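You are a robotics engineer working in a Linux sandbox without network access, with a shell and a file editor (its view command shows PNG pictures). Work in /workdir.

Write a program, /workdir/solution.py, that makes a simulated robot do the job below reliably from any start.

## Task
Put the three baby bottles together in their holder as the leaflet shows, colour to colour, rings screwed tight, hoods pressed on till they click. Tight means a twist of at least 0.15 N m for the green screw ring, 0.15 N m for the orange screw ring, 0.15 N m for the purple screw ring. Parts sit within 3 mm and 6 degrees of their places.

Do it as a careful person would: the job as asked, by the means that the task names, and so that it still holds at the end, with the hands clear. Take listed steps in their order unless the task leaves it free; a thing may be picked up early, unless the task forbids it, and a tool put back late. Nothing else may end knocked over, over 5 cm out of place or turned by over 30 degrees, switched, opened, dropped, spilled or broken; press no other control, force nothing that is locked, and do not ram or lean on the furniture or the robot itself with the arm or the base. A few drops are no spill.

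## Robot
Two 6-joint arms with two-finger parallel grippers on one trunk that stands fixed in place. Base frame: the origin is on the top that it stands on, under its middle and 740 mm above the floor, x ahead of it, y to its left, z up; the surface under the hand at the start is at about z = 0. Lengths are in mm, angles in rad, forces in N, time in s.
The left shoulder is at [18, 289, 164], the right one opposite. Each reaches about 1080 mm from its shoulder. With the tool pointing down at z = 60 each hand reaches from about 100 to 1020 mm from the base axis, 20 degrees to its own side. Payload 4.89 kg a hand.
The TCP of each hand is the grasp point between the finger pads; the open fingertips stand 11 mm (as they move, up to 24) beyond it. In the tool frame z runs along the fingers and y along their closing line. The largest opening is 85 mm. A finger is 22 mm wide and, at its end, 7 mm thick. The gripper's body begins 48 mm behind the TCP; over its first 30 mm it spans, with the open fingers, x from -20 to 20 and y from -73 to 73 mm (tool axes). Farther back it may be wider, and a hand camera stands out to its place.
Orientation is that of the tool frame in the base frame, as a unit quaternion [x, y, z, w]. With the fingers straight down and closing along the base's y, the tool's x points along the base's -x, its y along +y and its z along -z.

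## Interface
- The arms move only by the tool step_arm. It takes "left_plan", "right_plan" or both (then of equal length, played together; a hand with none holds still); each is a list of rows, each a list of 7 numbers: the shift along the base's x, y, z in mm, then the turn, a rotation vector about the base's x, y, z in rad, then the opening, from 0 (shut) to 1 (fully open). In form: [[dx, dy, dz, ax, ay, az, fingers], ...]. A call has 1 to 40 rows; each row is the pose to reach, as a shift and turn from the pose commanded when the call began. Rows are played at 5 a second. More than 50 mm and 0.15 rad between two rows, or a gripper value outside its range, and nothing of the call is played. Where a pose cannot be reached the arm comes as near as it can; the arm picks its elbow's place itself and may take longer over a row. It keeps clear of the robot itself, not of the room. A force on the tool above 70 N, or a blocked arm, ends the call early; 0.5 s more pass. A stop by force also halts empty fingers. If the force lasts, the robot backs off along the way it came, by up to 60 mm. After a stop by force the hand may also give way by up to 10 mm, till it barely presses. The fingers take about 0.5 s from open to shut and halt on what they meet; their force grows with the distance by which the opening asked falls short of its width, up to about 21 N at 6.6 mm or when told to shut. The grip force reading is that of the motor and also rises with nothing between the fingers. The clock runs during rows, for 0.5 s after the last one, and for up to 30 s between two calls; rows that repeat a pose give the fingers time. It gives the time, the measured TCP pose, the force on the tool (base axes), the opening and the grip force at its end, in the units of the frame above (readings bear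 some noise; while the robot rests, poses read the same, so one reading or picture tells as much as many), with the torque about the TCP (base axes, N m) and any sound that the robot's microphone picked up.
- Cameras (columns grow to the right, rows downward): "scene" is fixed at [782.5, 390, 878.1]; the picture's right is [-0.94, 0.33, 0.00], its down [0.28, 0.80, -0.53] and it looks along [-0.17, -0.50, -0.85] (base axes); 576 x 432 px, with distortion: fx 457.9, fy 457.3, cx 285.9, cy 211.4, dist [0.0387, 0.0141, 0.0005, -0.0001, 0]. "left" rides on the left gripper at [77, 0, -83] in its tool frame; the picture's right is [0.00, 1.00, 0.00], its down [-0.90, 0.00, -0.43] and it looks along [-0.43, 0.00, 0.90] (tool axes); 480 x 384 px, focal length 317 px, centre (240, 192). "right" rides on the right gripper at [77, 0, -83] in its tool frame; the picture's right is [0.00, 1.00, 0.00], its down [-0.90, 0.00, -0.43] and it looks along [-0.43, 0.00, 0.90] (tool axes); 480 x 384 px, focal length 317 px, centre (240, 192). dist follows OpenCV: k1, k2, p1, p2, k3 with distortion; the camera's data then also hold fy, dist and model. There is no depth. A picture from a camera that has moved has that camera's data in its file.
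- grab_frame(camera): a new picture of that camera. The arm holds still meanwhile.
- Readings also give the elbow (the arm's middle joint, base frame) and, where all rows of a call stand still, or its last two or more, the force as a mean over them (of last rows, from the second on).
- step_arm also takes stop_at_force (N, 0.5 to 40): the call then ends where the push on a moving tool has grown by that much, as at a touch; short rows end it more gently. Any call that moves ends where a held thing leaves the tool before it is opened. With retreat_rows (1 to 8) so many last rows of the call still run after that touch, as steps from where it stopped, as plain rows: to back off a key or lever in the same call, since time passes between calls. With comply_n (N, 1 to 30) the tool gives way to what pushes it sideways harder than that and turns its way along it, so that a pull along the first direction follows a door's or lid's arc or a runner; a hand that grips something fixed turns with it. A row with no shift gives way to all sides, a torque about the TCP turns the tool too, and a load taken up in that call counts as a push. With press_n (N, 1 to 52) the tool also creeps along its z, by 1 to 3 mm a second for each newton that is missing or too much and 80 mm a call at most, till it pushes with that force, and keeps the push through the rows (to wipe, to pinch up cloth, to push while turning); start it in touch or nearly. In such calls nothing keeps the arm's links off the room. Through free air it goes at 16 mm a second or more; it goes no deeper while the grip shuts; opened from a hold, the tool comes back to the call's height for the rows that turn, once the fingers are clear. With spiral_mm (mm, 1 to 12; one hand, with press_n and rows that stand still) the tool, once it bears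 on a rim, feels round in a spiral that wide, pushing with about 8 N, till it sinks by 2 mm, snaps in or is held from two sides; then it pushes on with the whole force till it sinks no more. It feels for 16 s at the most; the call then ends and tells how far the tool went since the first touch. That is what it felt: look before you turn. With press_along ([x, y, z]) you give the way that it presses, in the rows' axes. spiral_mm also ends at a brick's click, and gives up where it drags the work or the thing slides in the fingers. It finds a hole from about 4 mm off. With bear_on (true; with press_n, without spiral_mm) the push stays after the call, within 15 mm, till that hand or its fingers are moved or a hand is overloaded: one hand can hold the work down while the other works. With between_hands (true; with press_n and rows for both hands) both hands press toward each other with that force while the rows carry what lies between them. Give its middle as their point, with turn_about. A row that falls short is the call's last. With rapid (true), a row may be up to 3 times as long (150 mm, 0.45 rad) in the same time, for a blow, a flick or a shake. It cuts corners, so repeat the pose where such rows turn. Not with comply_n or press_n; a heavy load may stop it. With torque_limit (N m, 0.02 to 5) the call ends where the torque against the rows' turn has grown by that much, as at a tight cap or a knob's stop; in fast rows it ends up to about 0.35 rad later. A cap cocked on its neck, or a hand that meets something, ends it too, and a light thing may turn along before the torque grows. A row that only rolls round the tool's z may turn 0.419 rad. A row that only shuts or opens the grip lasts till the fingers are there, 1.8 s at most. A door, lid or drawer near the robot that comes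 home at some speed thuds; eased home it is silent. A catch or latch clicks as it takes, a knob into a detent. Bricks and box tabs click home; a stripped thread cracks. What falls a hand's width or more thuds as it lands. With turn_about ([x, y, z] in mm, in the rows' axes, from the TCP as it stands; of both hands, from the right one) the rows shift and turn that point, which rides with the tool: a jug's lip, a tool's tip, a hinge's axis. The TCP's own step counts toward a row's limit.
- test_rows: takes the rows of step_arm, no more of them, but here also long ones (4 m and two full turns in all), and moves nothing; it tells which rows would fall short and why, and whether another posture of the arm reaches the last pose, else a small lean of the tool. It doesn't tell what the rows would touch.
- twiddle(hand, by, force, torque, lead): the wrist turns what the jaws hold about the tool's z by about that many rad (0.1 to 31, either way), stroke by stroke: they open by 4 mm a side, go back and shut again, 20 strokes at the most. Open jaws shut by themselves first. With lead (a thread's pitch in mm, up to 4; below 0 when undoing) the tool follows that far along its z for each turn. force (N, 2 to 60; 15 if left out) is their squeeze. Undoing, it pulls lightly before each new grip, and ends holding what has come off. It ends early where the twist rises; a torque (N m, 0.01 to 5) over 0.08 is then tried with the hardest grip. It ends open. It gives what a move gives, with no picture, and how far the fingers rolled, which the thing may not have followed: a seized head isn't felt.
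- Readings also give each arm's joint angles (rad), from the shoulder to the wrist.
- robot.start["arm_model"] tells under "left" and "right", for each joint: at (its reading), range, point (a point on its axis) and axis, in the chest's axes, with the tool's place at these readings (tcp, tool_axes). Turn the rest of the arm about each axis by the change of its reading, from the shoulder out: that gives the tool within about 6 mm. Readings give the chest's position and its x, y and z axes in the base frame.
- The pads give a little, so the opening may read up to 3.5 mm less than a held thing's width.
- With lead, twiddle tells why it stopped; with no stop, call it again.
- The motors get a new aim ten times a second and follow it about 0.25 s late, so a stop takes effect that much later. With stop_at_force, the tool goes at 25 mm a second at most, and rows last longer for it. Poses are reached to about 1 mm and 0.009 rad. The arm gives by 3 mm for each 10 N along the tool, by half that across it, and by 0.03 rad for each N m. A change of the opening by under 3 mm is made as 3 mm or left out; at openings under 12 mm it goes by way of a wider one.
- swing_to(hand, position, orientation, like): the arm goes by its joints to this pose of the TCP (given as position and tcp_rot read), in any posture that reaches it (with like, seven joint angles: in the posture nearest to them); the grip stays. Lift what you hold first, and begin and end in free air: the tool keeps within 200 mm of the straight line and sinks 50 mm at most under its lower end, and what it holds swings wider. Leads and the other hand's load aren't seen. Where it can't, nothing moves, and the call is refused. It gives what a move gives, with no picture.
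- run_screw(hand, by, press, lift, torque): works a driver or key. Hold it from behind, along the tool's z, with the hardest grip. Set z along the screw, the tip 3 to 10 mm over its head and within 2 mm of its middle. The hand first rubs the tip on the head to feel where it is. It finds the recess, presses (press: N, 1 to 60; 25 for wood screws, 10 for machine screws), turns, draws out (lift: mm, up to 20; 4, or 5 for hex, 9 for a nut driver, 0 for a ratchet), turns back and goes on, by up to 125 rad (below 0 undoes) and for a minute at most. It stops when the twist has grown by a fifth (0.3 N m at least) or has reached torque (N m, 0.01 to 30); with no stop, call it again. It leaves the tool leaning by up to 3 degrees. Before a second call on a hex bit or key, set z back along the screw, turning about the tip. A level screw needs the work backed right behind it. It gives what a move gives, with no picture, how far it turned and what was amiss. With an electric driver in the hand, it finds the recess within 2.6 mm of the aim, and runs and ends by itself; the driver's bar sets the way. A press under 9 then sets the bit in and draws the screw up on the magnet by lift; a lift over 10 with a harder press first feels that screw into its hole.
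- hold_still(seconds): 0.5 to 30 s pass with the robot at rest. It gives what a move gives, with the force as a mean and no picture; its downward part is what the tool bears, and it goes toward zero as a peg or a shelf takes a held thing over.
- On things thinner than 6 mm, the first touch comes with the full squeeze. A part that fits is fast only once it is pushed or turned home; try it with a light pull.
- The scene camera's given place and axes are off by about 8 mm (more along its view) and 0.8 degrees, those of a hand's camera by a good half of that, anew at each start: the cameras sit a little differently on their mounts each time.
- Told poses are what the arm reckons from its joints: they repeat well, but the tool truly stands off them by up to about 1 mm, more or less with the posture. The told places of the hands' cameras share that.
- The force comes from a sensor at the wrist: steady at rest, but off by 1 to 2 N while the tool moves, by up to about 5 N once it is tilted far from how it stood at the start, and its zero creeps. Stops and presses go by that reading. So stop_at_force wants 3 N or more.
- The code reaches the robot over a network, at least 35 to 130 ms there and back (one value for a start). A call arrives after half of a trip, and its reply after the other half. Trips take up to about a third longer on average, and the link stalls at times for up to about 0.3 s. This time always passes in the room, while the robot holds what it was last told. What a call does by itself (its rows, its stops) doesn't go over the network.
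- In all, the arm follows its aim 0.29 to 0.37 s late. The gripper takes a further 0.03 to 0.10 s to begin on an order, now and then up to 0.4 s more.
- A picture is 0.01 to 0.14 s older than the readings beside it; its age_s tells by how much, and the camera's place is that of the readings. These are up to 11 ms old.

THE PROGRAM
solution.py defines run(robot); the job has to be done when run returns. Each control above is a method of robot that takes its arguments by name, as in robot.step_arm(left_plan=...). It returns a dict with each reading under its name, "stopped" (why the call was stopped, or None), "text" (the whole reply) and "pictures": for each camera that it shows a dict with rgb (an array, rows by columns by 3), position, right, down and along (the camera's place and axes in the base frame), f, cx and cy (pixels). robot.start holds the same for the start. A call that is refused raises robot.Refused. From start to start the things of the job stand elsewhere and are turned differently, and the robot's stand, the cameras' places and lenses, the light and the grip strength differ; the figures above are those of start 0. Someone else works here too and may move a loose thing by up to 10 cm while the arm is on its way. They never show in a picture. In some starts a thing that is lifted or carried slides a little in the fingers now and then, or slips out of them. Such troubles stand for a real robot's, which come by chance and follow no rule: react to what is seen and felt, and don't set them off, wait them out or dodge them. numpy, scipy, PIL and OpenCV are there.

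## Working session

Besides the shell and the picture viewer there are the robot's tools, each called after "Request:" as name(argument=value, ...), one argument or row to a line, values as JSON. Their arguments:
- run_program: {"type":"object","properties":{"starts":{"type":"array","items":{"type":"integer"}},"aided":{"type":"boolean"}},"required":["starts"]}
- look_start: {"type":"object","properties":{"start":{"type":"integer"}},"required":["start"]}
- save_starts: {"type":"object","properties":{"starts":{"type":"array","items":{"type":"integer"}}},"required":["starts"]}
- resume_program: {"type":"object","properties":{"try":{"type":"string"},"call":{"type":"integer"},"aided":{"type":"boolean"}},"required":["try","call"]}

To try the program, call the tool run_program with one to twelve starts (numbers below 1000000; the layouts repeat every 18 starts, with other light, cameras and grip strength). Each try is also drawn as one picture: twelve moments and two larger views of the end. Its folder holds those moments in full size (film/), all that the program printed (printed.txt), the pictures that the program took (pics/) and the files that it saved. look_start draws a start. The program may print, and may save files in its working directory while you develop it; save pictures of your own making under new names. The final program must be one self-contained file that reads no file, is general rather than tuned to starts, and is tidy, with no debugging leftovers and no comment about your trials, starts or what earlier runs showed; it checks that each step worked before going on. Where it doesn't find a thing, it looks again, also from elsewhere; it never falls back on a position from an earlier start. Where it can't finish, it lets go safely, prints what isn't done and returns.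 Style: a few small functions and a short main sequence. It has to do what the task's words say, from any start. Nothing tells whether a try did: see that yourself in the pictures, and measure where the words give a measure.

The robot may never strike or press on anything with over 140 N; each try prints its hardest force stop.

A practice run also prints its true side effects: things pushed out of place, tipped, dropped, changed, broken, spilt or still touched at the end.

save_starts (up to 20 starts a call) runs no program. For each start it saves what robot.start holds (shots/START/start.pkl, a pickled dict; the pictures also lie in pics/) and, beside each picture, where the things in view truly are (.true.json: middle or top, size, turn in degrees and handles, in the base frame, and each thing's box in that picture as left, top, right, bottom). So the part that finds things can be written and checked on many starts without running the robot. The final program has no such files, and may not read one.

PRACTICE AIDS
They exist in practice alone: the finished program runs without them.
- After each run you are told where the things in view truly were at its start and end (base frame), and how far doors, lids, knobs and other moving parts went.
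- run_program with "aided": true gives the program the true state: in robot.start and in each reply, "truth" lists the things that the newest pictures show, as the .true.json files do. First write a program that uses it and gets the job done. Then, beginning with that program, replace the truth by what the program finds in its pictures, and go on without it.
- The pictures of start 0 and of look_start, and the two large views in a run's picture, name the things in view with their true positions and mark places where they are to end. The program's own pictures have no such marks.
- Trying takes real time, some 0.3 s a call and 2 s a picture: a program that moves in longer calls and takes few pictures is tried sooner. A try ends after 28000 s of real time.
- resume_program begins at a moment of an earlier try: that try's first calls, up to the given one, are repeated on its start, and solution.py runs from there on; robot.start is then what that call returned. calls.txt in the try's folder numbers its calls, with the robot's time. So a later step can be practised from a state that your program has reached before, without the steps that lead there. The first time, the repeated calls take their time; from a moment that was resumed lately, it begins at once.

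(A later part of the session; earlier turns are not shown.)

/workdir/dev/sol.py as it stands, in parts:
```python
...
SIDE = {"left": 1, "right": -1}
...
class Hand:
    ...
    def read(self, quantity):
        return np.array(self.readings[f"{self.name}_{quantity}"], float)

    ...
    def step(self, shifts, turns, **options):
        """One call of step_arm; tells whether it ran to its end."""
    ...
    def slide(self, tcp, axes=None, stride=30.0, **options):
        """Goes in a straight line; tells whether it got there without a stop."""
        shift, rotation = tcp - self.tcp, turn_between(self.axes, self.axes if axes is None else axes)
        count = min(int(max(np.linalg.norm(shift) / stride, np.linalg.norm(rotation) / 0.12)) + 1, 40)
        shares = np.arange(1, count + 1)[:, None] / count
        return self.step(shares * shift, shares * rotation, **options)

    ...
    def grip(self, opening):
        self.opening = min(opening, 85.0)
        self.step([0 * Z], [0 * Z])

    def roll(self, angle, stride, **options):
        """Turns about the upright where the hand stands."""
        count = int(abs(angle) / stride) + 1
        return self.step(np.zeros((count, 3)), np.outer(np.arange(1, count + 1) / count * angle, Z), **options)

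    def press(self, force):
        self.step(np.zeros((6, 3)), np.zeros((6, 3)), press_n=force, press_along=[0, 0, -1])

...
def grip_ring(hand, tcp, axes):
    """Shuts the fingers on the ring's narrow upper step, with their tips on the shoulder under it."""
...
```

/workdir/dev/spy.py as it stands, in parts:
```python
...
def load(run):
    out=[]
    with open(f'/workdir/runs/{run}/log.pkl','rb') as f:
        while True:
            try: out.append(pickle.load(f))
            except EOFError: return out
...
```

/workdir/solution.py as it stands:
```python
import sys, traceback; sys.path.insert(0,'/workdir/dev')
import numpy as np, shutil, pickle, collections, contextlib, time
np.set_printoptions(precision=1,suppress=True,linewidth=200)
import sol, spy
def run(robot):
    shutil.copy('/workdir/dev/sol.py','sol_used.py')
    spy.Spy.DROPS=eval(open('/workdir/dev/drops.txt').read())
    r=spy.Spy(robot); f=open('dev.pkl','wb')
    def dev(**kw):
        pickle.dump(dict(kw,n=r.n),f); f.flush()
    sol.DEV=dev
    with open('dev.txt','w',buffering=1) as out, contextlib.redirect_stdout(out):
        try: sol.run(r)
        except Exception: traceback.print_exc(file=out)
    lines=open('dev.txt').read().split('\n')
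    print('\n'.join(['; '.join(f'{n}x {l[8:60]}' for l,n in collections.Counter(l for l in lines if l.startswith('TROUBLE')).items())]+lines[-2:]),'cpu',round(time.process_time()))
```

```bash
cd /workdir; cat runs/011_start1/printed.txt | sed 's/, (\[499.*\], -110.0)//' | cut -c1-190; echo; cat runs/012_start1/printed.txt | sed 's/, (\[495.*\], 90.0, 0)//' | cut -c1-190; cat runs/012_start1/solution.py
```

```text
grip [530.3, -33.3, 149.3] F [-0.1, 0.5, 3.2] M [-0.13, 0.07, -0.01] 42.5 [([531.0, -33.0, 67.0], 167.0), ([531.0, -33.0, 122.0], 50.0)] 243.0 None []
turn6 [531.3, -33.7, 149.0] F [0.7, -0.5, 4.6] M [-0.01, 0.11, 0.02] 42.5 [([532.0, -33.0, 67.0], 162.0), ([532.0, -33.0, 122.0], 28.0)] 226.0 None []
turn6 [530.6, -33.6, 148.9] F [0.5, 0.5, 4.9] M [-0.04, 0.15, 0.03] 42.5 [([531.0, -33.0, 67.0], 151.0), ([531.0, -33.0, 122.0], 5.0)] 214.0 None []
turn6 [530.5, -33.1, 148.9] F [-0.4, 0.1, 5.6] M [0.03, 0.13, 0.03] 42.5 [([531.0, -32.0, 67.0], 132.0), ([531.0, -32.0, 122.0], -18.0)] 210.0 None []
turn15 [531.2, -33.1, 148.9] F [0.5, -0.7, 12.7] M [0.01, 0.18, 0.05] 42.5 [([531.0, -33.0, 67.0], 120.0), ([531.0, -33.0, 121.0], -41.0)] 199.0 None []
turn15 [530.0, -33.7, 148.9] F [-0.4, -0.4, 14.9] M [0.12, 0.23, 0.07] 42.5 [([531.0, -33.0, 67.0], 98.0), ([530.0, -33.0, 121.0], -63.0)] 199.0 None []
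turn25 [531.5, -33.1, 148.6] F [-1.7, 1.8, 25.9] M [0.18, 0.14, 0.13] 42.5 [([532.0, -32.0, 67.0], 77.0), ([532.0, -32.0, 121.0], -86.0)] 197.0 None []
turn25 [530.5, -34.2, 148.7] F [2.9, -0.8, 21.6] M [0.1, 0.12, 0.09] 42.5 [([531.0, -34.0, 67.0], 55.0), ([531.0, -34.0, 121.0], -108.0)] 197.0 None []
turn35 [531.1, -33.3, 148.5] F [0.3, -2.5, 32.6] M [-0.18, 0.09, 0.17] 42.5 [([532.0, -33.0, 67.0], 33.0), ([532.0, -33.0, 121.0], -131.0)] 196.0 None []
turn35 [530.7, -33.6, 148.5] F [0.1, -1.4, 36.4] M [-0.1, 0.5, 0.2] 42.5 [([531.0, -33.0, 67.0], 12.0), ([531.0, -33.0, 121.0], -153.0)] 195.0 None []
turn45 [530.6, -34.7, 148.3] F [-1.6, -1.7, 45.6] M [-0.16, 0.38, 0.29] 42.5 [([531.0, -34.0, 67.0], -10.0), ([531.0, -34.0, 121.0], -175.0)] 195.0 None []
turn45 [530.2, -33.1, 148.4] F [-3.1, -5.9, 45.1] M [-0.04, 0.61, 0.33] 42.5 [([531.0, -33.0, 67.0], -31.0), ([531.0, -32.0, 121.0], 163.0)] 194.0 None []
turn45 [531.1, -33.1, 148.4] F [-1.9, -5.1, 47.7] M [0.42, 0.8, 0.34] 42.5 [([531.0, -33.0, 67.0], -53.0), ([531.0, -32.0, 121.0], 140.0)] 193.0 None []
still [530.2, -33.2, 148.4] F [-6.5, -3.6, 47.7] M [0.31, 0.51, 0.09] 42.5 [([531.0, -33.0, 67.0], -54.0), ([531.0, -32.0, 121.0], 140.0)] 194.0 None []
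open [530.2, -33.2, 148.7] F [0.1, -0.2, 0.7] M [0.02, 0.03, -0.01] 62.0 [([531.0, -33.0, 67.0], -54.0), ([531.0, -33.0, 122.0], 140.0)] 194.0 None []
up [529.0, -30.0, 178.2] F [0.2, -0.1, 0.0] M [0.01, 0.03, -0.02] 62.0 [([531.0, -33.0, 67.0], -54.0), ([531.0, -33.0, 122.0], 140.0)] 194.0 None []

grip [531.5, -33.4, 150.0] F [1.0, 0.0, 1.0] M [0.0, 0.14, 0.0] 41.5 [([531.0, -33.0, 67.0], -54.0, 0), ([531.0, -32.0, 122.0], 140.0, 0)] 194.0 None []
pressed [532.3, -34.0, 148.6] F [-5.3, 6.0, 44.2] M [0.29, 0.34, 0.05] 41.5 [([532.0, -33.0, 67.0], -54.0, 0), ([532.0, -33.0, 121.0], 139.0, 0)] 193.0 None []
undo [532.0, -33.7, 148.4] F [-0.7, 1.4, 45.6] M [0.2, 0.15, -0.23] 41.5 [([532.0, -33.0, 67.0], -53.0, 0), ([532.0, -33.0, 121.0], 140.0, 0)] 193.0 None []
undo [531.9, -33.6, 148.4] F [1.3, 3.2, 45.3] M [0.3, 0.17, -0.23] 41.5 [([532.0, -33.0, 67.0], -51.0, 0), ([532.0, -33.0, 121.0], 143.0, 0)] 194.0 None []
undo [531.5, -33.4, 148.3] F [4.1, 2.7, 44.7] M [0.37, 0.04, -0.18] 41.5 [([531.0, -33.0, 67.0], -49.0, 0), ([531.0, -33.0, 121.0], 145.0, 0)] 194.0 None []
undo [531.1, -33.0, 148.3] F [5.8, 1.8, 45.4] M [0.32, 0.08, -0.24] 41.5 [([531.0, -32.0, 67.0], -47.0, 0), ([531.0, -32.0, 121.0], 147.0, 0)] 194.0 None []
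undo [530.6, -33.1, 148.2] F [8.2, 3.7, 44.2] M [0.29, 0.13, -0.25] 41.5 [([531.0, -32.0, 67.0], -46.0, 0), ([530.0, -32.0, 121.0], 149.0, 0)] 195.0 None []
undo [530.5, -33.0, 148.1] F [5.7, 2.1, 45.4] M [0.45, 0.1, -0.23] 41.5 [([530.0, -32.0, 67.0], -44.0, 0), ([530.0, -32.0, 121.0], 152.0, 0)] 196.0 None []
undo [530.4, -33.2, 148.1] F [4.1, 4.9, 44.9] M [0.38, 0.28, -0.24] 41.5 [([530.0, -33.0, 67.0], -42.0, 0), ([530.0, -33.0, 121.0], 154.0, 0)] 196.0 None []
undo [530.5, -33.4, 148.1] F [3.2, 3.8, 45.8] M [0.53, 0.19, -0.21] 41.5 [([530.0, -33.0, 67.0], -41.0, 0), ([530.0, -33.0, 121.0], 156.0, 0)] 197.0 None []
limit [530.5, -33.8, 148.6] F [0.6, 0.8, 2.0] M [0.01, 0.26, -0.02] 41.5 [([530.0, -33.0, 67.0], -41.0, 0), ([530.0, -33.0, 122.0], 156.0, 0)] 197.0 stopped in row 3 (left hand): the torque 
hood grip [494.9, 230.1, 35.1] F [1.3, -0.1, 0.2] M [0.01, 0.2, -0.01] 48.8 [([530.0, -33.0, 67.0], -41.0, 0), ([530.0, -33.0, 122.0], 155.0, 0)] 196.0 stopped in row 1 (left hand): the held
lift [494.3, 229.9, 260.4] F [0.8, 0.0, 0.4] M [-0.03, 0.12, -0.02] 48.8 [([530.0, -33.0, 67.0], -41.0, 0), ([530.0, -33.0, 122.0], 155.0, 0)] 196.0 None []
touch [530.3, -33.5, 150.3] F [0.6, 0.2, 0.1] M [-0.05, 0.08, 0.0] 48.8 [([530.0, -33.0, 67.0], -41.0, 0), ([530.0, -33.0, 122.0], 155.0, 0)] 196.0 None []
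open [530.3, -33.5, 150.0] F [0.4, -0.3, 0.5] M [0.05, 0.05, 0.0] 64.0 [([530.0, -33.0, 67.0], -41.0, 0), ([530.0, -33.0, 122.0], 155.0, 0)] 196.0 None []
touch top [530.8, -33.7, 187.6] F [0.3, 0.3, 1.9] M [-0.05, 0.07, -0.02] 0.0 [([530.0, -33.0, 67.0], -41.0, 0), ([530.0, -33.0, 122.0], 155.0, 0)] 196.0 stopped in row 10 (left hand): the fo
press10 [530.5, -33.2, 183.0] F [0.6, 1.2, 7.5] M [-0.09, 0.21, 0.01] 0.0 [([530.0, -33.0, 67.0], -41.0, 0), ([530.0, -33.0, 121.0], 156.0, 0)] 197.0 None []
press15 [531.0, -33.5, 182.2] F [-0.9, 1.6, 14.2] M [-0.07, 0.25, -0.01] 0.0 [([530.0, -33.0, 67.0], -41.0, 0), ([531.0, -33.0, 121.0], 156.0, 0)] 197.0 None []
press20 [531.1, -33.2, 180.9] F [-1.9, 2.2, 20.8] M [-0.01, 0.19, 0.0] 0.0 [([530.0, -33.0, 67.0], -41.0, 0), ([531.0, -33.0, 121.0], 156.0, 0)] 197.0 None []
press25 [530.5, -33.5, 180.2] F [-1.2, 3.8, 25.0] M [0.08, 0.22, -0.01] 0.0 [([530.0, -33.0, 67.0], -41.0, 0), ([530.0, -33.0, 121.0], 156.0, 0)] 197.0 None []
press30 [530.8, -33.3, 179.4] F [-2.9, 2.6, 30.0] M [0.05, 0.27, 0.01] 0.0 [([531.0, -33.0, 67.0], -41.0, 0), ([531.0, -33.0, 121.0], 156.0, 0)] 197.0 None []
press35 [531.1, -33.7, 178.8] F [-4.5, 3.1, 35.9] M [0.13, 0.26, -0.01] 0.0 [([531.0, -33.0, 67.0], -41.0, 0), ([531.0, -33.0, 121.0], 156.0, 0)] 197.0 None []
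press40 [530.8, -33.9, 178.5] F [-2.3, 4.1, 39.3] M [0.1, 0.27, -0.01] 0.0 [([531.0, -33.0, 67.0], -41.0, 0), ([531.0, -34.0, 121.0], 156.0, 0)] 197.0 None []
press45 [531.1, -33.4, 177.9] F [-4.3, 3.0, 45.9] M [0.11, 0.36, 0.0] 0.0 [([531.0, -33.0, 67.0], -41.0, 0), ([531.0, -33.0, 121.0], 156.0, 0)] 197.0 None []
press50 [530.7, -33.3, 177.7] F [-3.7, 4.6, 49.4] M [0.06, 0.33, 0.0] 0.0 [([530.0, -33.0, 67.0], -41.0, 0), ([530.0, -33.0, 121.0], 156.0, 0)] 197.0 None []
end [529.0, -32.8, 206.6] F [0.3, -0.4, 0.5] M [0.04, 0.06, -0.01] 84.8 [([531.0, -33.0, 67.0], -41.0, 0), ([531.0, -33.0, 122.0], 156.0, 0)] 197.0 None []
import sys; sys.path.insert(0,'/workdir/dev')
from lib import *
def run(robot):
    b=Bot(robot); h='left'; S=np.array([530.7,-33.4,0]); A=lambda z:S+[0,0,z]
    def rep(tag):
        T={t['name']:t for t in b.st['truth']}
        print(tag,b.st[h+'_position'],'F',b.st[h+'_ft_force'],'M',b.st[h+'_moment'],b.st[h+'_finger_gap'],[(T[n]['centre'],T[n]['yaw'],T[n]['tilt']) for n in('green banded bottle','green screw ring','green bottle hood')],(T['green screw ring']['yaw']-T['green banded bottle']['yaw'])%360,b.last['stopped'],[l for l in b.last['text'].split('\n') if not l.startswith(('left_','right_','chest','time_s','left j'))])
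    b.show=lambda *a:None
    b.g[h]=62/85
    b.joint(h,A(149.5),frame(0)); b.grip(h,0); rep('grip')
    p,R=b.cmd[h]; b.play(h,[(p,R)]*8,press_n=45); rep('pressed')
    for k in range(8):
        p,R=b.cmd[h]; R=turn(Z,0.02)@R if 0 else R
        b.play(h,[(A(p[2]),turn(Z,0.01*(i+1))@R) for i in range(4)],press_n=45); rep('undo')
    p,R=b.cmd[h]
    b.play(h,[(A(p[2]),turn(Z,-0.03*(i+1))@R) for i in range(30)],press_n=45,torque_limit=0.25); rep('limit')
    b.grip(h,62); b.up(h,260)
    H=np.array([495.,230,0])
    b.joint(h,H+[0,0,260],frame(0.3),g=64/85); b.line(h,H+[0,0,36]); b.grip(h,47); rep('hood grip'); b.shot(h)
    b.up(h,260); rep('lift'); b.shot(h); b.joint(h,A(260),frame(0.3)); b.line(h,A(180)); b.shot(h); b.line(h,A(150),step=5,stop_at_force=5); rep('touch'); b.shot(h)
    b.grip(h,64); rep('open'); b.up(h,230); b.shot(h); b.grip(h,0); b.line(h,A(185),step=5,stop_at_force=5); rep('touch top'); b.shot(h)
    for F in (10,15,20,25,30,35,40,45,50):
        b.play(h,[(A(b.cmd[h][0][2]),b.cmd[h][1])]*5,press_n=F); rep(f'press{F}')
    b.up(h,230); b.grip(h,85); rep('end'); b.shot(h)
```

```bash
cd /workdir; python3 - <<'EOF'
import sys,glob,os; sys.path.insert(0,'/workdir/dev')
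import spy, numpy as np
for run in sorted(os.path.basename(r) for r in glob.glob('runs/02[2368]_*')):
    log=spy.load(run)
    out=[]
    for i,l in enumerate(log):
        if l[1].get('press_n')==50 and 'torque_limit' in l[1]:
            h='left' if 'left_plan' in l[1] else 'right'
            def rel(k):
                T=log[k][2].get('truth') or []
                p=np.array(log[k][2][h+'_position'][:2])
                y={('ring' if 'ring' in t['name'] else 'b'):t['yaw'] for t in T if ('ring' in t['name'] or 'banded' in t['name']) and np.linalg.norm(np.array(t['centre'][:2])-p)<8}
                return (y['ring']-y['b'])%360 if len(y)==2 else None
            a,b=rel(i-2),rel(i+1)
            from scipy.spatial.transform import Rotation as R
            d=(R.from_quat(l[2][h+'_tcp_rot'])*R.from_quat(log[i-1][2][h+'_tcp_rot']).inv()).as_rotvec()[2]
            out.append(f"{a}->{b} tool {np.degrees(d):.1f} M0 {log[i-1][2][h+'_moment'][2]} M1 {l[2][h+'_moment'][2]} {(l[2].get('stopped') or 'none')[11:17]}")
    print(run,' | '.join(out))
EOF
```

```text
022_start10 
022_start11 
022_start9 
023_start12 77.0->76.0 tool -2.4 M0 -0.07 M1 0.0 row 4  | 140.0->140.0 tool -1.2 M0 -0.05 M1 -0.04 row 3  | 24.0->24.0 tool -1.4 M0 -0.04 M1 -0.03 row 3 
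023_start13 168.0->167.0 tool -0.9 M0 -0.01 M1 -0.01 row 3  | 66.0->64.0 tool -1.0 M0 0.08 M1 0.03 row 3  | 115.0->114.0 tool -0.4 M0 0.01 M1 -0.02 row 3 
026_start14 239.0->238.0 tool -1.7 M0 -0.04 M1 -0.05 row 3  | 200.0->199.0 tool -0.4 M0 0.04 M1 -0.02 row 3  | 111.0->111.0 tool -0.8 M0 0.02 M1 -0.04 row 3 
026_start15 
026_start16 310.0->308.0 tool -0.8 M0 0.04 M1 -0.03 row 3  | 66.0->66.0 tool -1.5 M0 0.0 M1 0.01 row 3  | 25.0->24.0 tool -1.1 M0 0.05 M1 0.01 row 3 
026_start17 312.0->311.0 tool -1.4 M0 -0.04 M1 -0.05 row 3  | 166.0->165.0 tool -2.8 M0 -0.07 M1 0.01 row 3  | 249.0->248.0 tool -3.3 M0 0.0 M1 -0.04 row 4 
028_start38 None->None tool -1.3 M0 0.01 M1 0.0 row 3  | None->None tool -2.3 M0 -0.11 M1 -0.04 row 3  | None->None tool -1.4 M0 -0.05 M1 -0.06 row 3 
028_start39 None->None tool -0.9 M0 0.01 M1 -0.01 row 3  | None->None tool -0.5 M0 -0.05 M1 -0.01 row 3  | None->None tool -1.0 M0 0.04 M1 -0.02 row 3 
028_start40 None->None tool -1.3 M0 -0.02 M1 0.0 row 3  | None->None tool -1.1 M0 -0.05 M1 -0.04 row 3  | None->None tool -0.6 M0 0.03 M1 -0.02 row 3 
028_start41 None->None tool -0.1 M0 -0.01 M1 0.01 row 1  | None->None tool -1.4 M0 0.03 M1 -0.02 row 3  | None->None tool -2.0 M0 -0.04 M1 -0.02 row 3  | None->None tool -2.2 M0 -0.07 M1 -0.04 row 3 
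028_start42 None->None tool -2.3 M0 -0.05 M1 -0.04 row 3  | None->None tool -0.8 M0 0.05 M1 0.02 row 3  | None->None tool -0.8 M0 0.06 M1 0.0 row 3 
028_start43 
```

```bash
cd /workdir; cat > solution.py <<'EOF'
import sys, traceback; sys.path.insert(0,'/workdir/dev')
import numpy as np, contextlib
np.set_printoptions(precision=1,suppress=True,linewidth=200)
import sol, spy
from sol import Z, SIDE
class Done(BaseException): pass
def run(robot):
    r=spy.Spy(robot); out=open('exp.txt','w',buffering=1); count=[0]; st={}
    def rep(tag,hand):
        T=hand.readings['truth']; p=hand.tcp[:2]
        y={('ring' if 'ring' in t['name'] else 'b'):t['yaw'] for t in T if ('ring' in t['name'] or 'banded' in t['name']) and np.linalg.norm(np.array(t['centre'][:2])-p)<8}
        yaw=np.degrees(np.arctan2(-hand.axes[0,1],hand.axes[1,1]))
        print(f"{tag} tool {yaw:.1f} z {hand.tcp[2]:.1f} Fz {hand.read('ft_force')[2]:.0f} Mz {hand.read('moment')[2]:.2f} b {y.get('b')} r {y.get('ring')} rel {(y['ring']-y['b'])%360 if len(y)==2 else None}",(hand.readings['stopped'] or '')[:60],'HEARD' if 'heard' in hand.readings['text'] else '',file=out)
    def creep(hand,tag,step,n,force):
        for k in range(n):
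            hand.step(np.zeros((3,3)),np.outer([1/3,2/3,1],Z)*step,press_n=force); rep(tag,hand)
    orig=sol.stroke
    def stroke(hand,angle,stride,force):
        st['n']=st.get('n',0)+1
        if st['n']==2 and count[0]==0:
            hand.press(50); rep('control press',hand); creep(hand,'control cw',-0.06,4,50); creep(hand,'control ccw',0.06,4,50)
            hand.slide(hand.tcp+1*Z)
        rep('before',hand)
        res=orig(hand,angle,stride,force); rep(f'stroke{force}',hand)
        if force==50 and res[1]:
            count[0]+=1
            hand.press(50); rep('press',hand)
            if count[0]==1:
                creep(hand,'undo',0.03,16,50)
            elif count[0]==2:
                creep(hand,'on',-0.03,14,50); creep(hand,'undo',0.03,20,50)
            else:
                hand.roll(-0.5,0.04,press_n=50); rep('long',hand); creep(hand,'undo',0.03,16,50)
                raise Done
        return res
    sol.stroke=stroke
    with open('dev.txt','w',buffering=1) as o, contextlib.redirect_stdout(o):
        try: sol.run(r)
        except Done: pass
        except Exception: traceback.print_exc(file=out)
EOF
```

```text
(no output)
```

Request:
run_program(
  starts=[39],
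  aided=true,
)

```text
start 39: the program ran to its end; ended at 656 s after 352 calls; force stops 0; side effects: none; picture: runs/029_start39/film.png
truly, at the start (base frame, mm): bottle holder middle [522.0, -32.0, 19.0], turned -162.0 degrees; green banded bottle middle [661.0, 228.0, 55.0], turned -166.0 degrees; vent tube middle [663.0, 119.0, 11.0], turned 35.0 degrees; rubber teat middle [644.0, -344.0, 22.0], turned 176.0 degrees; orange banded bottle middle [536.0, -436.0, 55.0], turned 96.0 degrees; vent tube middle [613.0, 137.0, 11.0], turned 141.0 degrees; rubber teat middle [547.0, -335.0, 22.0], turned 169.0 degrees; purple banded bottle middle [667.0, -439.0, 55.0], turned -42.0 degrees; vent tube middle [573.0, 243.0, 11.0], turned -129.0 degrees; rubber teat middle [410.0, 97.0, 22.0], turned 5.0 degrees; green screw ring middle [544.0, 105.0, 11.0], turned 176.0 degrees; green bottle hood middle [495.0, 230.0, 23.0], turned 90.0 degrees; orange screw ring middle [540.0, 170.0, 11.0], turned 90.0 degrees; orange bottle hood middle [475.0, 170.0, 23.0], turned 90.0 degrees; purple screw ring middle [475.0, 110.0, 11.0], turned -180.0 degrees; purple bottle hood middle [435.0, 230.0, 23.0], turned -90.0 degrees
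truly, at the end (base frame, mm): bottle holder middle [521.0, -34.0, 19.0], turned -162.0 degrees; green banded bottle middle [601.0, -11.0, 67.0], turned 174.0 degrees; vent tube middle [602.0, -11.0, 89.0], turned -75.0 degrees; rubber teat middle [602.0, -12.0, 146.0], turned -154.0 degrees; orange banded bottle middle [521.0, -38.0, 67.0], turned 142.0 degrees; vent tube middle [522.0, -38.0, 89.0], turned -9.0 degrees; rubber teat middle [442.0, -65.0, 146.0], turned 133.0 degrees; purple banded bottle middle [441.0, -65.0, 67.0], turned -72.0 degrees; rubber teat middle [523.0, -37.0, 146.0], turned 5.0 degrees; green screw ring middle [544.0, 105.0, 11.0], turned 176.0 degrees; green bottle hood middle [495.0, 230.0, 23.0], turned 90.0 degrees; orange screw ring middle [540.0, 170.0, 11.0], turned 90.0 degrees; orange bottle hood middle [475.0, 170.0, 23.0], turned 90.0 degrees; purple screw ring middle [441.0, -65.0, 122.0], turned -91.0 degrees; purple bottle hood middle [435.0, 230.0, 23.0], turned -90.0 degrees; bottle set leaflet middle [237.0, 18.0, 133.0], turned 81.0 degrees
```

```bash
cd /workdir; cat runs/029_start39/exp.txt
```

```text
before tool 127.0 z 155.9 Fz 3 Mz 0.01 b 4.0 r -164.0 rel 192.0  
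stroke15 tool 154.8 z 151.9 Fz 14 Mz 0.01 b 2.0 r -136.0 rel 222.0  
control press tool 126.8 z 150.8 Fz 49 Mz 0.01 b 3.0 r -135.0 rel 222.0  
control cw tool 123.3 z 150.8 Fz 49 Mz -0.01 b 3.0 r -139.0 rel 218.0  
control cw tool 120.0 z 150.7 Fz 50 Mz -0.01 b 3.0 r -142.0 rel 215.0  
control cw tool 116.5 z 150.8 Fz 51 Mz 0.02 b 3.0 r -146.0 rel 211.0  
control cw tool 113.0 z 150.8 Fz 52 Mz 0.01 b 2.0 r -149.0 rel 209.0  
control ccw tool 116.2 z 150.8 Fz 51 Mz -0.08 b 3.0 r -146.0 rel 211.0  
control ccw tool 119.5 z 150.8 Fz 49 Mz -0.09 b 3.0 r -143.0 rel 214.0  
control ccw tool 122.9 z 150.8 Fz 52 Mz -0.08 b 3.0 r -139.0 rel 218.0  
control ccw tool 126.8 z 150.8 Fz 51 Mz -0.07 b 4.0 r -135.0 rel 221.0  
before tool 126.8 z 150.8 Fz 49 Mz -0.03 b 4.0 r -135.0 rel 221.0  
stroke15 tool 154.6 z 148.4 Fz 15 Mz 0.10 b -71.0 r -107.0 rel 324.0  
before tool 126.8 z 148.9 Fz 4 Mz 0.00 b -71.0 r -107.0 rel 324.0  
stroke50 tool 124.7 z 148.3 Fz 3 Mz -0.02 b -71.0 r -108.0 rel 323.0 stopped in row 3 (left hand): the torque grew by the amount  
press tool 124.8 z 148.2 Fz 52 Mz 0.01 b -70.0 r -108.0 rel 322.0  
undo tool 126.2 z 148.1 Fz 51 Mz -0.16 b -70.0 r -107.0 rel 323.0  
undo tool 128.0 z 148.2 Fz 52 Mz -0.18 b -69.0 r -105.0 rel 324.0  
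undo tool 129.7 z 148.1 Fz 51 Mz -0.11 b -69.0 r -103.0 rel 326.0  
undo tool 131.6 z 148.1 Fz 49 Mz -0.11 b -69.0 r -101.0 rel 328.0  
undo tool 133.2 z 148.2 Fz 49 Mz -0.11 b -69.0 r -100.0 rel 329.0  
undo tool 135.0 z 148.2 Fz 52 Mz -0.13 b -69.0 r -98.0 rel 331.0  
undo tool 136.1 z 148.2 Fz 49 Mz -0.10 b -69.0 r -97.0 rel 332.0  
undo tool 136.4 z 148.3 Fz 50 Mz -0.11 b -69.0 r -97.0 rel 332.0  
undo tool 136.3 z 148.5 Fz 51 Mz -0.12 b -69.0 r -97.0 rel 332.0  
undo tool 136.4 z 148.7 Fz 51 Mz -0.14 b -69.0 r -97.0 rel 332.0  
undo tool 136.4 z 148.6 Fz 51 Mz -0.15 b -70.0 r -96.0 rel 334.0  
undo tool 136.4 z 148.7 Fz 51 Mz -0.15 b -70.0 r -97.0 rel 333.0  
undo tool 137.0 z 148.9 Fz 50 Mz -0.14 b -70.0 r -96.0 rel 334.0  
undo tool 137.0 z 149.3 Fz 50 Mz -0.14 b -70.0 r -96.0 rel 334.0  
undo tool 136.9 z 149.4 Fz 50 Mz -0.16 b -71.0 r -96.0 rel 335.0  
undo tool 137.4 z 149.3 Fz 50 Mz -0.15 b -71.0 r -96.0 rel 335.0  
```

```bash
cd /workdir; tail -8 runs/029_start39/dev.txt | cut -c1-200; python3 - <<'EOF'
s=open('/workdir/solution.py').read()
a=s.index("        st['n']"); b=s.index("    sol.stroke=stroke")
s=s[:a]+'''        res=orig(hand,angle,stride,force); rep(f'stroke{force}',hand)
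        if force==50 and res[1]:
            count[0]+=1
            tcp=hand.tcp.copy(); hand.grip(54); hand.slide(tcp+12*Z); hand.roll(-1.0,0.4); sol.grip_ring(hand,tcp+.5*Z,hand.axes)
            hand.press(50); rep('press',hand)
            if count[0]==1:
                creep(hand,'on',-0.02,18,50); hand.step(np.zeros((10,3)),np.zeros((10,3)),press_n=50); rep('still',hand); creep(hand,'undo',0.04,22,50)
            elif count[0]==2:
                hand.roll(-0.4,0.04,press_n=50); rep('long',hand); hand.roll(-0.4,0.04,press_n=50); rep('long',hand); hand.roll(-0.4,0.04,press_n=50); rep('long',hand); creep(hand,'undo',0.06,25,50)
            else:
                for k in range(8):
                    hand.press(50); hand.roll(-0.4,0.04,press_n=50,torque_limit=0.3); rep('again',hand)
                hand.press(50); hand.roll(-0.4,0.01,press_n=50,torque_limit=0.3); rep('slow',hand)
                hand.press(50); hand.roll(-0.4,0.04,press_n=50,torque_limit=0.45); rep('.45',hand)
                hand.press(50); hand.roll(-0.4,0.04,press_n=50,torque_limit=0.6); rep('.6',hand)
                creep(hand,'undo',0.04,16,50)
                raise Done
        return res
'''+s[b:]
open('/workdir/solution.py','w').write(s)
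EOF
```

```text
  [352] next_step/screw/slide/step:  ['left hand out of reach, approached as far as the arm can: row 2 (row 2: joint 6 at its end (1 is at the shoulder); short by 9.0 mm and 0.017 rad)']
TROUBLE no free way for the left arm
TROUBLE no free way for the left arm
TROUBLE no free way for the left arm
TROUBLE no free way for the left arm
TROUBLE no free way for the left arm
TROUBLE no free way for the left arm
Stopped, as no free way for the left arm. Not done: fit the green ring, fit the orange ring, fit the green hood, fit the orange hood, fit the purple hood.
```

Request:
run_program(
  starts=[39],
  aided=true,
)

```text
start 39: the program ran to its end; ended at 1269 s after 703 calls; force stops 0; side effects: daycare green ring is still touched; picture: runs/030_start39/film.png
truly, at the start (base frame, mm): bottle holder middle [522.0, -32.0, 19.0], turned -162.0 degrees; green banded bottle middle [661.0, 228.0, 55.0], turned -166.0 degrees; vent tube middle [663.0, 119.0, 11.0], turned 35.0 degrees; rubber teat middle [644.0, -344.0, 22.0], turned 176.0 degrees; orange banded bottle middle [536.0, -436.0, 55.0], turned 96.0 degrees; vent tube middle [613.0, 137.0, 11.0], turned 141.0 degrees; rubber teat middle [547.0, -335.0, 22.0], turned 169.0 degrees; purple banded bottle middle [667.0, -439.0, 55.0], turned -42.0 degrees; vent tube middle [573.0, 243.0, 11.0], turned -129.0 degrees; rubber teat middle [410.0, 97.0, 22.0], turned 5.0 degrees; green screw ring middle [544.0, 105.0, 11.0], turned 176.0 degrees; green bottle hood middle [495.0, 230.0, 23.0], turned 90.0 degrees; orange screw ring middle [540.0, 170.0, 11.0], turned 90.0 degrees; orange bottle hood middle [475.0, 170.0, 23.0], turned 90.0 degrees; purple screw ring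 middle [475.0, 110.0, 11.0], turned -180.0 degrees; purple bottle hood middle [435.0, 230.0, 23.0], turned -90.0 degrees
truly, at the end (base frame, mm): bottle holder middle [523.0, -35.0, 19.0], turned -161.0 degrees; green banded bottle middle [189.0, 248.0, 411.0], turned 151.0 degrees; rubber teat middle [189.0, 248.0, 490.0], turned -173.0 degrees; orange banded bottle middle [524.0, -40.0, 67.0], turned 37.0 degrees; rubber teat middle [445.0, -66.0, 146.0], turned 126.0 degrees; purple banded bottle middle [445.0, -67.0, 67.0], turned -69.0 degrees; rubber teat middle [525.0, -41.0, 146.0], turned -88.0 degrees; green screw ring middle [189.0, 248.0, 466.0], turned -90.0 degrees; green bottle hood middle [495.0, 230.0, 23.0], turned 90.0 degrees; orange screw ring middle [524.0, -40.0, 122.0], turned 169.0 degrees; orange bottle hood middle [475.0, 170.0, 23.0], turned 90.0 degrees; purple screw ring middle [445.0, -67.0, 122.0], turned -77.0 degrees; purple bottle hood middle [435.0, 230.0, 23.0], turned -90.0 degrees
```

```bash
cd /workdir; cat runs/030_start39/exp.txt | sed 's/stopped in row/STOP/; s/(.* hand): the torque.*/torque/'
```

```text
stroke15 tool 154.7 z 151.2 Fz 14 Mz 0.02 b 1.0 r -137.0 rel 222.0  
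stroke15 tool 154.6 z 149.0 Fz 15 Mz 0.06 b -71.0 r -109.0 rel 322.0  
stroke50 tool 125.0 z 148.4 Fz 3 Mz -0.02 b -71.0 r -109.0 rel 322.0 STOP 3 torque
press tool 68.0 z 148.1 Fz 49 Mz -0.04 b -71.0 r -109.0 rel 322.0  
on tool 67.2 z 148.0 Fz 52 Mz 0.17 b -72.0 r -109.0 rel 323.0  
on tool 66.1 z 148.0 Fz 50 Mz 0.17 b -72.0 r -110.0 rel 322.0  
on tool 65.0 z 148.0 Fz 52 Mz 0.25 b -73.0 r -111.0 rel 322.0  
on tool 64.0 z 148.0 Fz 49 Mz 0.28 b -73.0 r -112.0 rel 321.0  
on tool 62.9 z 148.0 Fz 52 Mz 0.26 b -74.0 r -113.0 rel 321.0  
on tool 61.4 z 148.0 Fz 50 Mz 0.31 b -75.0 r -114.0 rel 321.0  
on tool 60.3 z 148.0 Fz 50 Mz 0.19 b -75.0 r -115.0 rel 320.0  
on tool 59.3 z 148.0 Fz 50 Mz 0.23 b -76.0 r -116.0 rel 320.0  
on tool 58.2 z 148.0 Fz 50 Mz 0.29 b -77.0 r -117.0 rel 320.0  
on tool 57.1 z 148.0 Fz 50 Mz 0.26 b -78.0 r -118.0 rel 320.0  
on tool 55.7 z 148.0 Fz 52 Mz 0.30 b -79.0 r -120.0 rel 319.0  
on tool 54.7 z 148.0 Fz 50 Mz 0.28 b -79.0 r -121.0 rel 318.0  
on tool 53.6 z 148.0 Fz 51 Mz 0.27 b -80.0 r -122.0 rel 318.0  
on tool 52.5 z 148.0 Fz 50 Mz 0.27 b -81.0 r -123.0 rel 318.0  
on tool 51.0 z 148.0 Fz 50 Mz 0.32 b -82.0 r -124.0 rel 318.0  
on tool 50.2 z 148.0 Fz 50 Mz 0.19 b -83.0 r -125.0 rel 318.0  
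on tool 49.0 z 148.0 Fz 54 Mz 0.26 b -84.0 r -126.0 rel 318.0  
on tool 47.9 z 148.0 Fz 49 Mz 0.30 b -85.0 r -127.0 rel 318.0  
still tool 47.2 z 148.0 Fz 50 Mz 0.03 b -86.0 r -128.0 rel 318.0  
undo tool 48.9 z 148.1 Fz 50 Mz -0.27 b -84.0 r -126.0 rel 318.0  
undo tool 50.9 z 148.1 Fz 49 Mz -0.32 b -83.0 r -124.0 rel 319.0  
undo tool 53.3 z 148.1 Fz 50 Mz -0.31 b -81.0 r -122.0 rel 319.0  
undo tool 55.5 z 148.1 Fz 50 Mz -0.29 b -79.0 r -119.0 rel 320.0  
undo tool 57.9 z 148.1 Fz 50 Mz -0.30 b -77.0 r -117.0 rel 320.0  
undo tool 60.1 z 148.1 Fz 50 Mz -0.24 b -76.0 r -115.0 rel 321.0  
undo tool 62.7 z 148.1 Fz 49 Mz -0.27 b -74.0 r -113.0 rel 321.0  
undo tool 64.9 z 148.1 Fz 50 Mz -0.18 b -73.0 r -110.0 rel 323.0  
undo tool 67.2 z 148.1 Fz 51 Mz -0.17 b -72.0 r -108.0 rel 324.0  
undo tool 69.5 z 148.1 Fz 51 Mz -0.15 b -71.0 r -106.0 rel 325.0  
undo tool 72.1 z 148.1 Fz 51 Mz -0.09 b -71.0 r -103.0 rel 328.0  
undo tool 74.2 z 148.1 Fz 51 Mz -0.10 b -71.0 r -101.0 rel 330.0  
undo tool 76.5 z 148.2 Fz 49 Mz -0.08 b -71.0 r -99.0 rel 332.0  
undo tool 78.9 z 148.2 Fz 51 Mz -0.09 b -71.0 r -96.0 rel 335.0  
undo tool 81.1 z 148.2 Fz 51 Mz -0.08 b -70.0 r -94.0 rel 336.0  
undo tool 83.4 z 148.2 Fz 49 Mz -0.10 b -70.0 r -92.0 rel 338.0  
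undo tool 85.7 z 148.3 Fz 49 Mz -0.08 b -70.0 r -90.0 rel 340.0  
undo tool 88.1 z 148.3 Fz 51 Mz -0.11 b -70.0 r -87.0 rel 343.0  
undo tool 90.2 z 148.3 Fz 49 Mz -0.08 b -70.0 r -85.0 rel 345.0  
undo tool 92.6 z 148.3 Fz 50 Mz -0.08 b -70.0 r -83.0 rel 347.0  
undo tool 95.3 z 148.4 Fz 49 Mz -0.10 b -70.0 r -80.0 rel 350.0  
undo tool 97.3 z 148.4 Fz 51 Mz -0.09 b -70.0 r -78.0 rel 352.0  
stroke15 tool 161.1 z 151.8 Fz 14 Mz 0.02 b 142.0 r 131.0 rel 349.0  
stroke15 tool 161.2 z 148.8 Fz 16 Mz 0.09 b 69.0 r 159.0 rel 90.0  
stroke50 tool 132.6 z 148.5 Fz 3 Mz -0.03 b 69.0 r 158.0 rel 89.0 STOP 3 torque
press tool 75.3 z 148.3 Fz 48 Mz 0.00 b 69.0 r 158.0 rel 89.0  
long tool 53.1 z 148.1 Fz 51 Mz 0.34 b 50.0 r 136.0 rel 86.0  
long tool 30.1 z 148.1 Fz 50 Mz 0.38 b 28.0 r 113.0 rel 85.0  
long tool 7.3 z 148.1 Fz 52 Mz 0.37 b 7.0 r 90.0 rel 83.0  
undo tool 9.4 z 148.1 Fz 51 Mz -0.24 b 9.0 r 92.0 rel 83.0  
undo tool 12.9 z 148.1 Fz 50 Mz -0.28 b 11.0 r 95.0 rel 84.0  
undo tool 16.4 z 148.2 Fz 50 Mz -0.28 b 13.0 r 98.0 rel 85.0  
undo tool 20.0 z 148.2 Fz 50 Mz -0.29 b 16.0 r 100.0 rel 84.0  
undo tool 23.3 z 148.4 Fz 49 Mz -0.25 b 17.0 r 102.0 rel 85.0  
undo tool 26.6 z 148.4 Fz 49 Mz -0.18 b 18.0 r 104.0 rel 86.0  
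undo tool 29.9 z 148.4 Fz 50 Mz -0.29 b 21.0 r 106.0 rel 85.0  
undo tool 33.2 z 148.0 Fz 48 Mz -0.35 b 23.0 r 109.0 rel 86.0  
undo tool 36.8 z 148.0 Fz 48 Mz -0.35 b 26.0 r 113.0 rel 87.0  
undo tool 40.2 z 148.0 Fz 50 Mz -0.29 b 29.0 r 116.0 rel 87.0  
undo tool 43.7 z 148.0 Fz 50 Mz -0.34 b 31.0 r 119.0 rel 88.0  
undo tool 47.2 z 148.4 Fz 51 Mz -0.32 b 33.0 r 123.0 rel 90.0  
undo tool 50.9 z 148.4 Fz 50 Mz -0.17 b 34.0 r 127.0 rel 93.0  
undo tool 54.7 z 148.4 Fz 50 Mz -0.12 b 34.0 r 130.0 rel 96.0  
undo tool 57.7 z 148.4 Fz 51 Mz -0.12 b 34.0 r 133.0 rel 99.0  
undo tool 61.3 z 148.5 Fz 50 Mz -0.14 b 35.0 r 137.0 rel 102.0  
undo tool 64.7 z 148.5 Fz 50 Mz -0.13 b 35.0 r 140.0 rel 105.0  
undo tool 68.1 z 148.3 Fz 50 Mz -0.10 b 35.0 r 144.0 rel 109.0  
undo tool 71.7 z 148.3 Fz 51 Mz -0.10 b 35.0 r 147.0 rel 112.0  
undo tool 75.0 z 148.3 Fz 50 Mz -0.09 b 36.0 r 151.0 rel 115.0  
undo tool 78.6 z 148.4 Fz 49 Mz -0.11 b 36.0 r 154.0 rel 118.0  
undo tool 82.1 z 148.4 Fz 49 Mz -0.12 b 36.0 r 158.0 rel 122.0  
undo tool 85.4 z 148.4 Fz 49 Mz -0.11 b 36.0 r 161.0 rel 125.0  
undo tool 88.8 z 148.4 Fz 51 Mz -0.12 b 37.0 r 164.0 rel 127.0  
undo tool 92.3 z 148.4 Fz 51 Mz -0.13 b 37.0 r 168.0 rel 131.0  
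stroke15 tool 166.8 z 152.1 Fz 12 Mz 0.03 b 173.0 r -164.0 rel 23.0  
stroke15 tool 166.7 z 149.0 Fz 15 Mz 0.11 b 100.0 r -136.0 rel 124.0  
stroke50 tool 137.7 z 148.4 Fz 3 Mz 0.00 b 101.0 r -136.0 rel 123.0 STOP 3 torque
press tool 80.3 z 148.1 Fz 50 Mz 0.00 b 100.0 r -136.0 rel 124.0  
again tool 80.0 z 148.3 Fz 4 Mz -0.06 b 101.0 r -137.0 rel 122.0 STOP 3 torque
again tool 79.3 z 148.3 Fz 4 Mz -0.04 b 100.0 r -138.0 rel 122.0 STOP 3 torque
again tool 78.6 z 148.3 Fz 4 Mz -0.05 b 100.0 r -138.0 rel 122.0 STOP 3 torque
again tool 77.8 z 148.3 Fz 5 Mz -0.03 b 100.0 r -139.0 rel 121.0 STOP 3 torque
again tool 77.1 z 148.4 Fz 5 Mz -0.04 b 99.0 r -140.0 rel 121.0 STOP 3 torque
again tool 76.4 z 148.3 Fz 5 Mz -0.03 b 99.0 r -141.0 rel 120.0 STOP 3 torque
again tool 75.5 z 148.4 Fz 4 Mz -0.02 b 98.0 r -141.0 rel 121.0 STOP 3 torque
again tool 74.6 z 148.4 Fz 4 Mz -0.01 b 97.0 r -142.0 rel 121.0 STOP 3 torque
stroke15 tool 166.7 z 148.8 Fz 15 Mz 0.16 b 127.0 r -113.0 rel 120.0  
stroke50 tool 138.8 z 148.5 Fz 4 Mz 0.00 b 126.0 r -114.0 rel 120.0 STOP 3 torque
press tool 81.6 z 148.3 Fz 50 Mz -0.01 b 126.0 r -114.0 rel 120.0  
again tool 81.4 z 148.5 Fz 5 Mz -0.04 b 126.0 r -114.0 rel 120.0 STOP 2 torque
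again tool 81.2 z 148.7 Fz 4 Mz -0.01 b 126.0 r -114.0 rel 120.0 STOP 3 torque
again tool 80.8 z 148.7 Fz 4 Mz -0.02 b 126.0 r -114.0 rel 120.0 STOP 3 torque
again tool 80.0 z 148.7 Fz 5 Mz -0.03 b 125.0 r -115.0 rel 120.0 STOP 3 torque
again tool 79.7 z 148.6 Fz 4 Mz 0.00 b 125.0 r -115.0 rel 120.0 STOP 3 torque
again tool 78.9 z 148.6 Fz 4 Mz -0.02 b 124.0 r -116.0 rel 120.0 STOP 3 torque
again tool 78.2 z 148.6 Fz 4 Mz -0.01 b 124.0 r -117.0 rel 119.0 STOP 3 torque
again tool 77.4 z 148.5 Fz 4 Mz -0.03 b 123.0 r -117.0 rel 120.0 STOP 3 torque
stroke15 tool 166.8 z 148.3 Fz 13 Mz 0.14 b 152.0 r -88.0 rel 120.0  
stroke50 tool 138.1 z 148.4 Fz 5 Mz -0.06 b 153.0 r -88.0 rel 119.0 STOP 3 torque
press tool 80.9 z 148.1 Fz 48 Mz -0.03 b 153.0 r -87.0 rel 120.0  
again tool 79.9 z 148.4 Fz 4 Mz -0.07 b 154.0 r -87.0 rel 119.0 STOP 3 torque
again tool 78.9 z 148.7 Fz 4 Mz -0.03 b 153.0 r -87.0 rel 120.0 STOP 3 torque
again tool 78.1 z 148.6 Fz 4 Mz -0.03 b 153.0 r -87.0 rel 120.0 STOP 3 torque
again tool 77.4 z 148.7 Fz 4 Mz -0.03 b 153.0 r -88.0 rel 119.0 STOP 3 torque
again tool 76.6 z 148.5 Fz 4 Mz -0.01 b 152.0 r -88.0 rel 120.0 STOP 3 torque
again tool 76.3 z 148.5 Fz 4 Mz 0.00 b 152.0 r -89.0 rel 119.0 STOP 3 torque
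again tool 76.0 z 148.5 Fz 4 Mz 0.00 b 152.0 r -89.0 rel 119.0 STOP 3 torque
again tool 75.7 z 148.5 Fz 3 Mz -0.01 b 152.0 r -89.0 rel 119.0 STOP 3 torque
stroke15 tool 166.4 z 148.8 Fz 16 Mz 0.14 b -178.0 r -59.0 rel 119.0  
stroke50 tool 137.4 z 148.4 Fz 4 Mz -0.04 b -178.0 r -59.0 rel 119.0 STOP 3 torque
press tool 80.2 z 148.2 Fz 52 Mz -0.01 b -177.0 r -58.0 rel 119.0  
again tool 78.6 z 148.4 Fz 4 Mz -0.06 b -177.0 r -58.0 rel 119.0 STOP 3 torque
again tool 77.2 z 148.5 Fz 3 Mz -0.01 b -178.0 r -59.0 rel 119.0 STOP 3 torque
again tool 76.4 z 148.5 Fz 4 Mz 0.00 b -179.0 r -60.0 rel 119.0 STOP 3 torque
again tool 75.6 z 148.5 Fz 3 Mz -0.01 b -179.0 r -60.0 rel 119.0 STOP 3 torque
again tool 74.7 z 148.5 Fz 3 Mz -0.01 b 180.0 r -61.0 rel 119.0 STOP 3 torque
again tool 73.9 z 148.5 Fz 3 Mz -0.01 b 179.0 r -62.0 rel 119.0 STOP 3 torque
again tool 72.9 z 148.5 Fz 3 Mz -0.01 b 178.0 r -63.0 rel 119.0 STOP 3 torque
again tool 72.0 z 148.5 Fz 4 Mz -0.05 b 178.0 r -63.0 rel 119.0 STOP 3 torque
stroke15 tool 167.1 z 148.5 Fz 14 Mz 0.14 b -153.0 r -34.0 rel 119.0  
stroke50 tool 138.3 z 148.5 Fz 4 Mz -0.05 b -152.0 r -32.0 rel 120.0 STOP 2 torque
press tool 80.9 z 148.3 Fz 49 Mz -0.03 b -151.0 r -32.0 rel 119.0  
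again tool 80.2 z 148.5 Fz 4 Mz -0.04 b -151.0 r -32.0 rel 119.0 STOP 3 torque
again tool 79.1 z 148.5 Fz 4 Mz -0.03 b -151.0 r -32.0 rel 119.0 STOP 3 torque
again tool 78.1 z 148.6 Fz 4 Mz -0.04 b -150.0 r -31.0 rel 119.0 STOP 3 torque
again tool 76.3 z 148.6 Fz 5 Mz -0.03 b -150.0 r -31.0 rel 119.0 STOP 3 torque
again tool 74.5 z 148.7 Fz 3 Mz 0.01 b -151.0 r -32.0 rel 119.0 STOP 3 torque
again tool 73.7 z 148.7 Fz 4 Mz -0.03 b -151.0 r -32.0 rel 119.0 STOP 3 torque
again tool 73.0 z 148.5 Fz 4 Mz -0.03 b -152.0 r -33.0 rel 119.0 STOP 3 torque
again tool 72.3 z 148.5 Fz 4 Mz -0.03 b -152.0 r -33.0 rel 119.0 STOP 3 torque
stroke15 tool 166.9 z 148.3 Fz 15 Mz 0.14 b -119.0 r 0.0 rel 119.0  
stroke50 tool 136.7 z 148.1 Fz 5 Mz -0.04 b -118.0 r 1.0 rel 119.0 STOP 3 torque
press tool 79.7 z 148.1 Fz 49 Mz -0.04 b -118.0 r 1.0 rel 119.0  
again tool 78.7 z 148.5 Fz 4 Mz -0.04 b -117.0 r 2.0 rel 119.0 STOP 3 torque
again tool 78.2 z 148.4 Fz 4 Mz -0.05 b -117.0 r 2.0 rel 119.0 STOP 3 torque
again tool 77.4 z 148.4 Fz 4 Mz -0.05 b -117.0 r 2.0 rel 119.0 STOP 3 torque
again tool 76.7 z 148.5 Fz 4 Mz -0.06 b -117.0 r 2.0 rel 119.0 STOP 3 torque
again tool 76.4 z 148.5 Fz 4 Mz -0.03 b -118.0 r 1.0 rel 119.0 STOP 3 torque
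again tool 76.1 z 148.5 Fz 4 Mz -0.01 b -118.0 r 1.0 rel 119.0 STOP 2 torque
again tool 75.8 z 148.5 Fz 4 Mz -0.02 b -118.0 r 1.0 rel 119.0 STOP 3 torque
again tool 75.7 z 148.3 Fz 4 Mz -0.05 b -118.0 r 1.0 rel 119.0 STOP 3 torque
```

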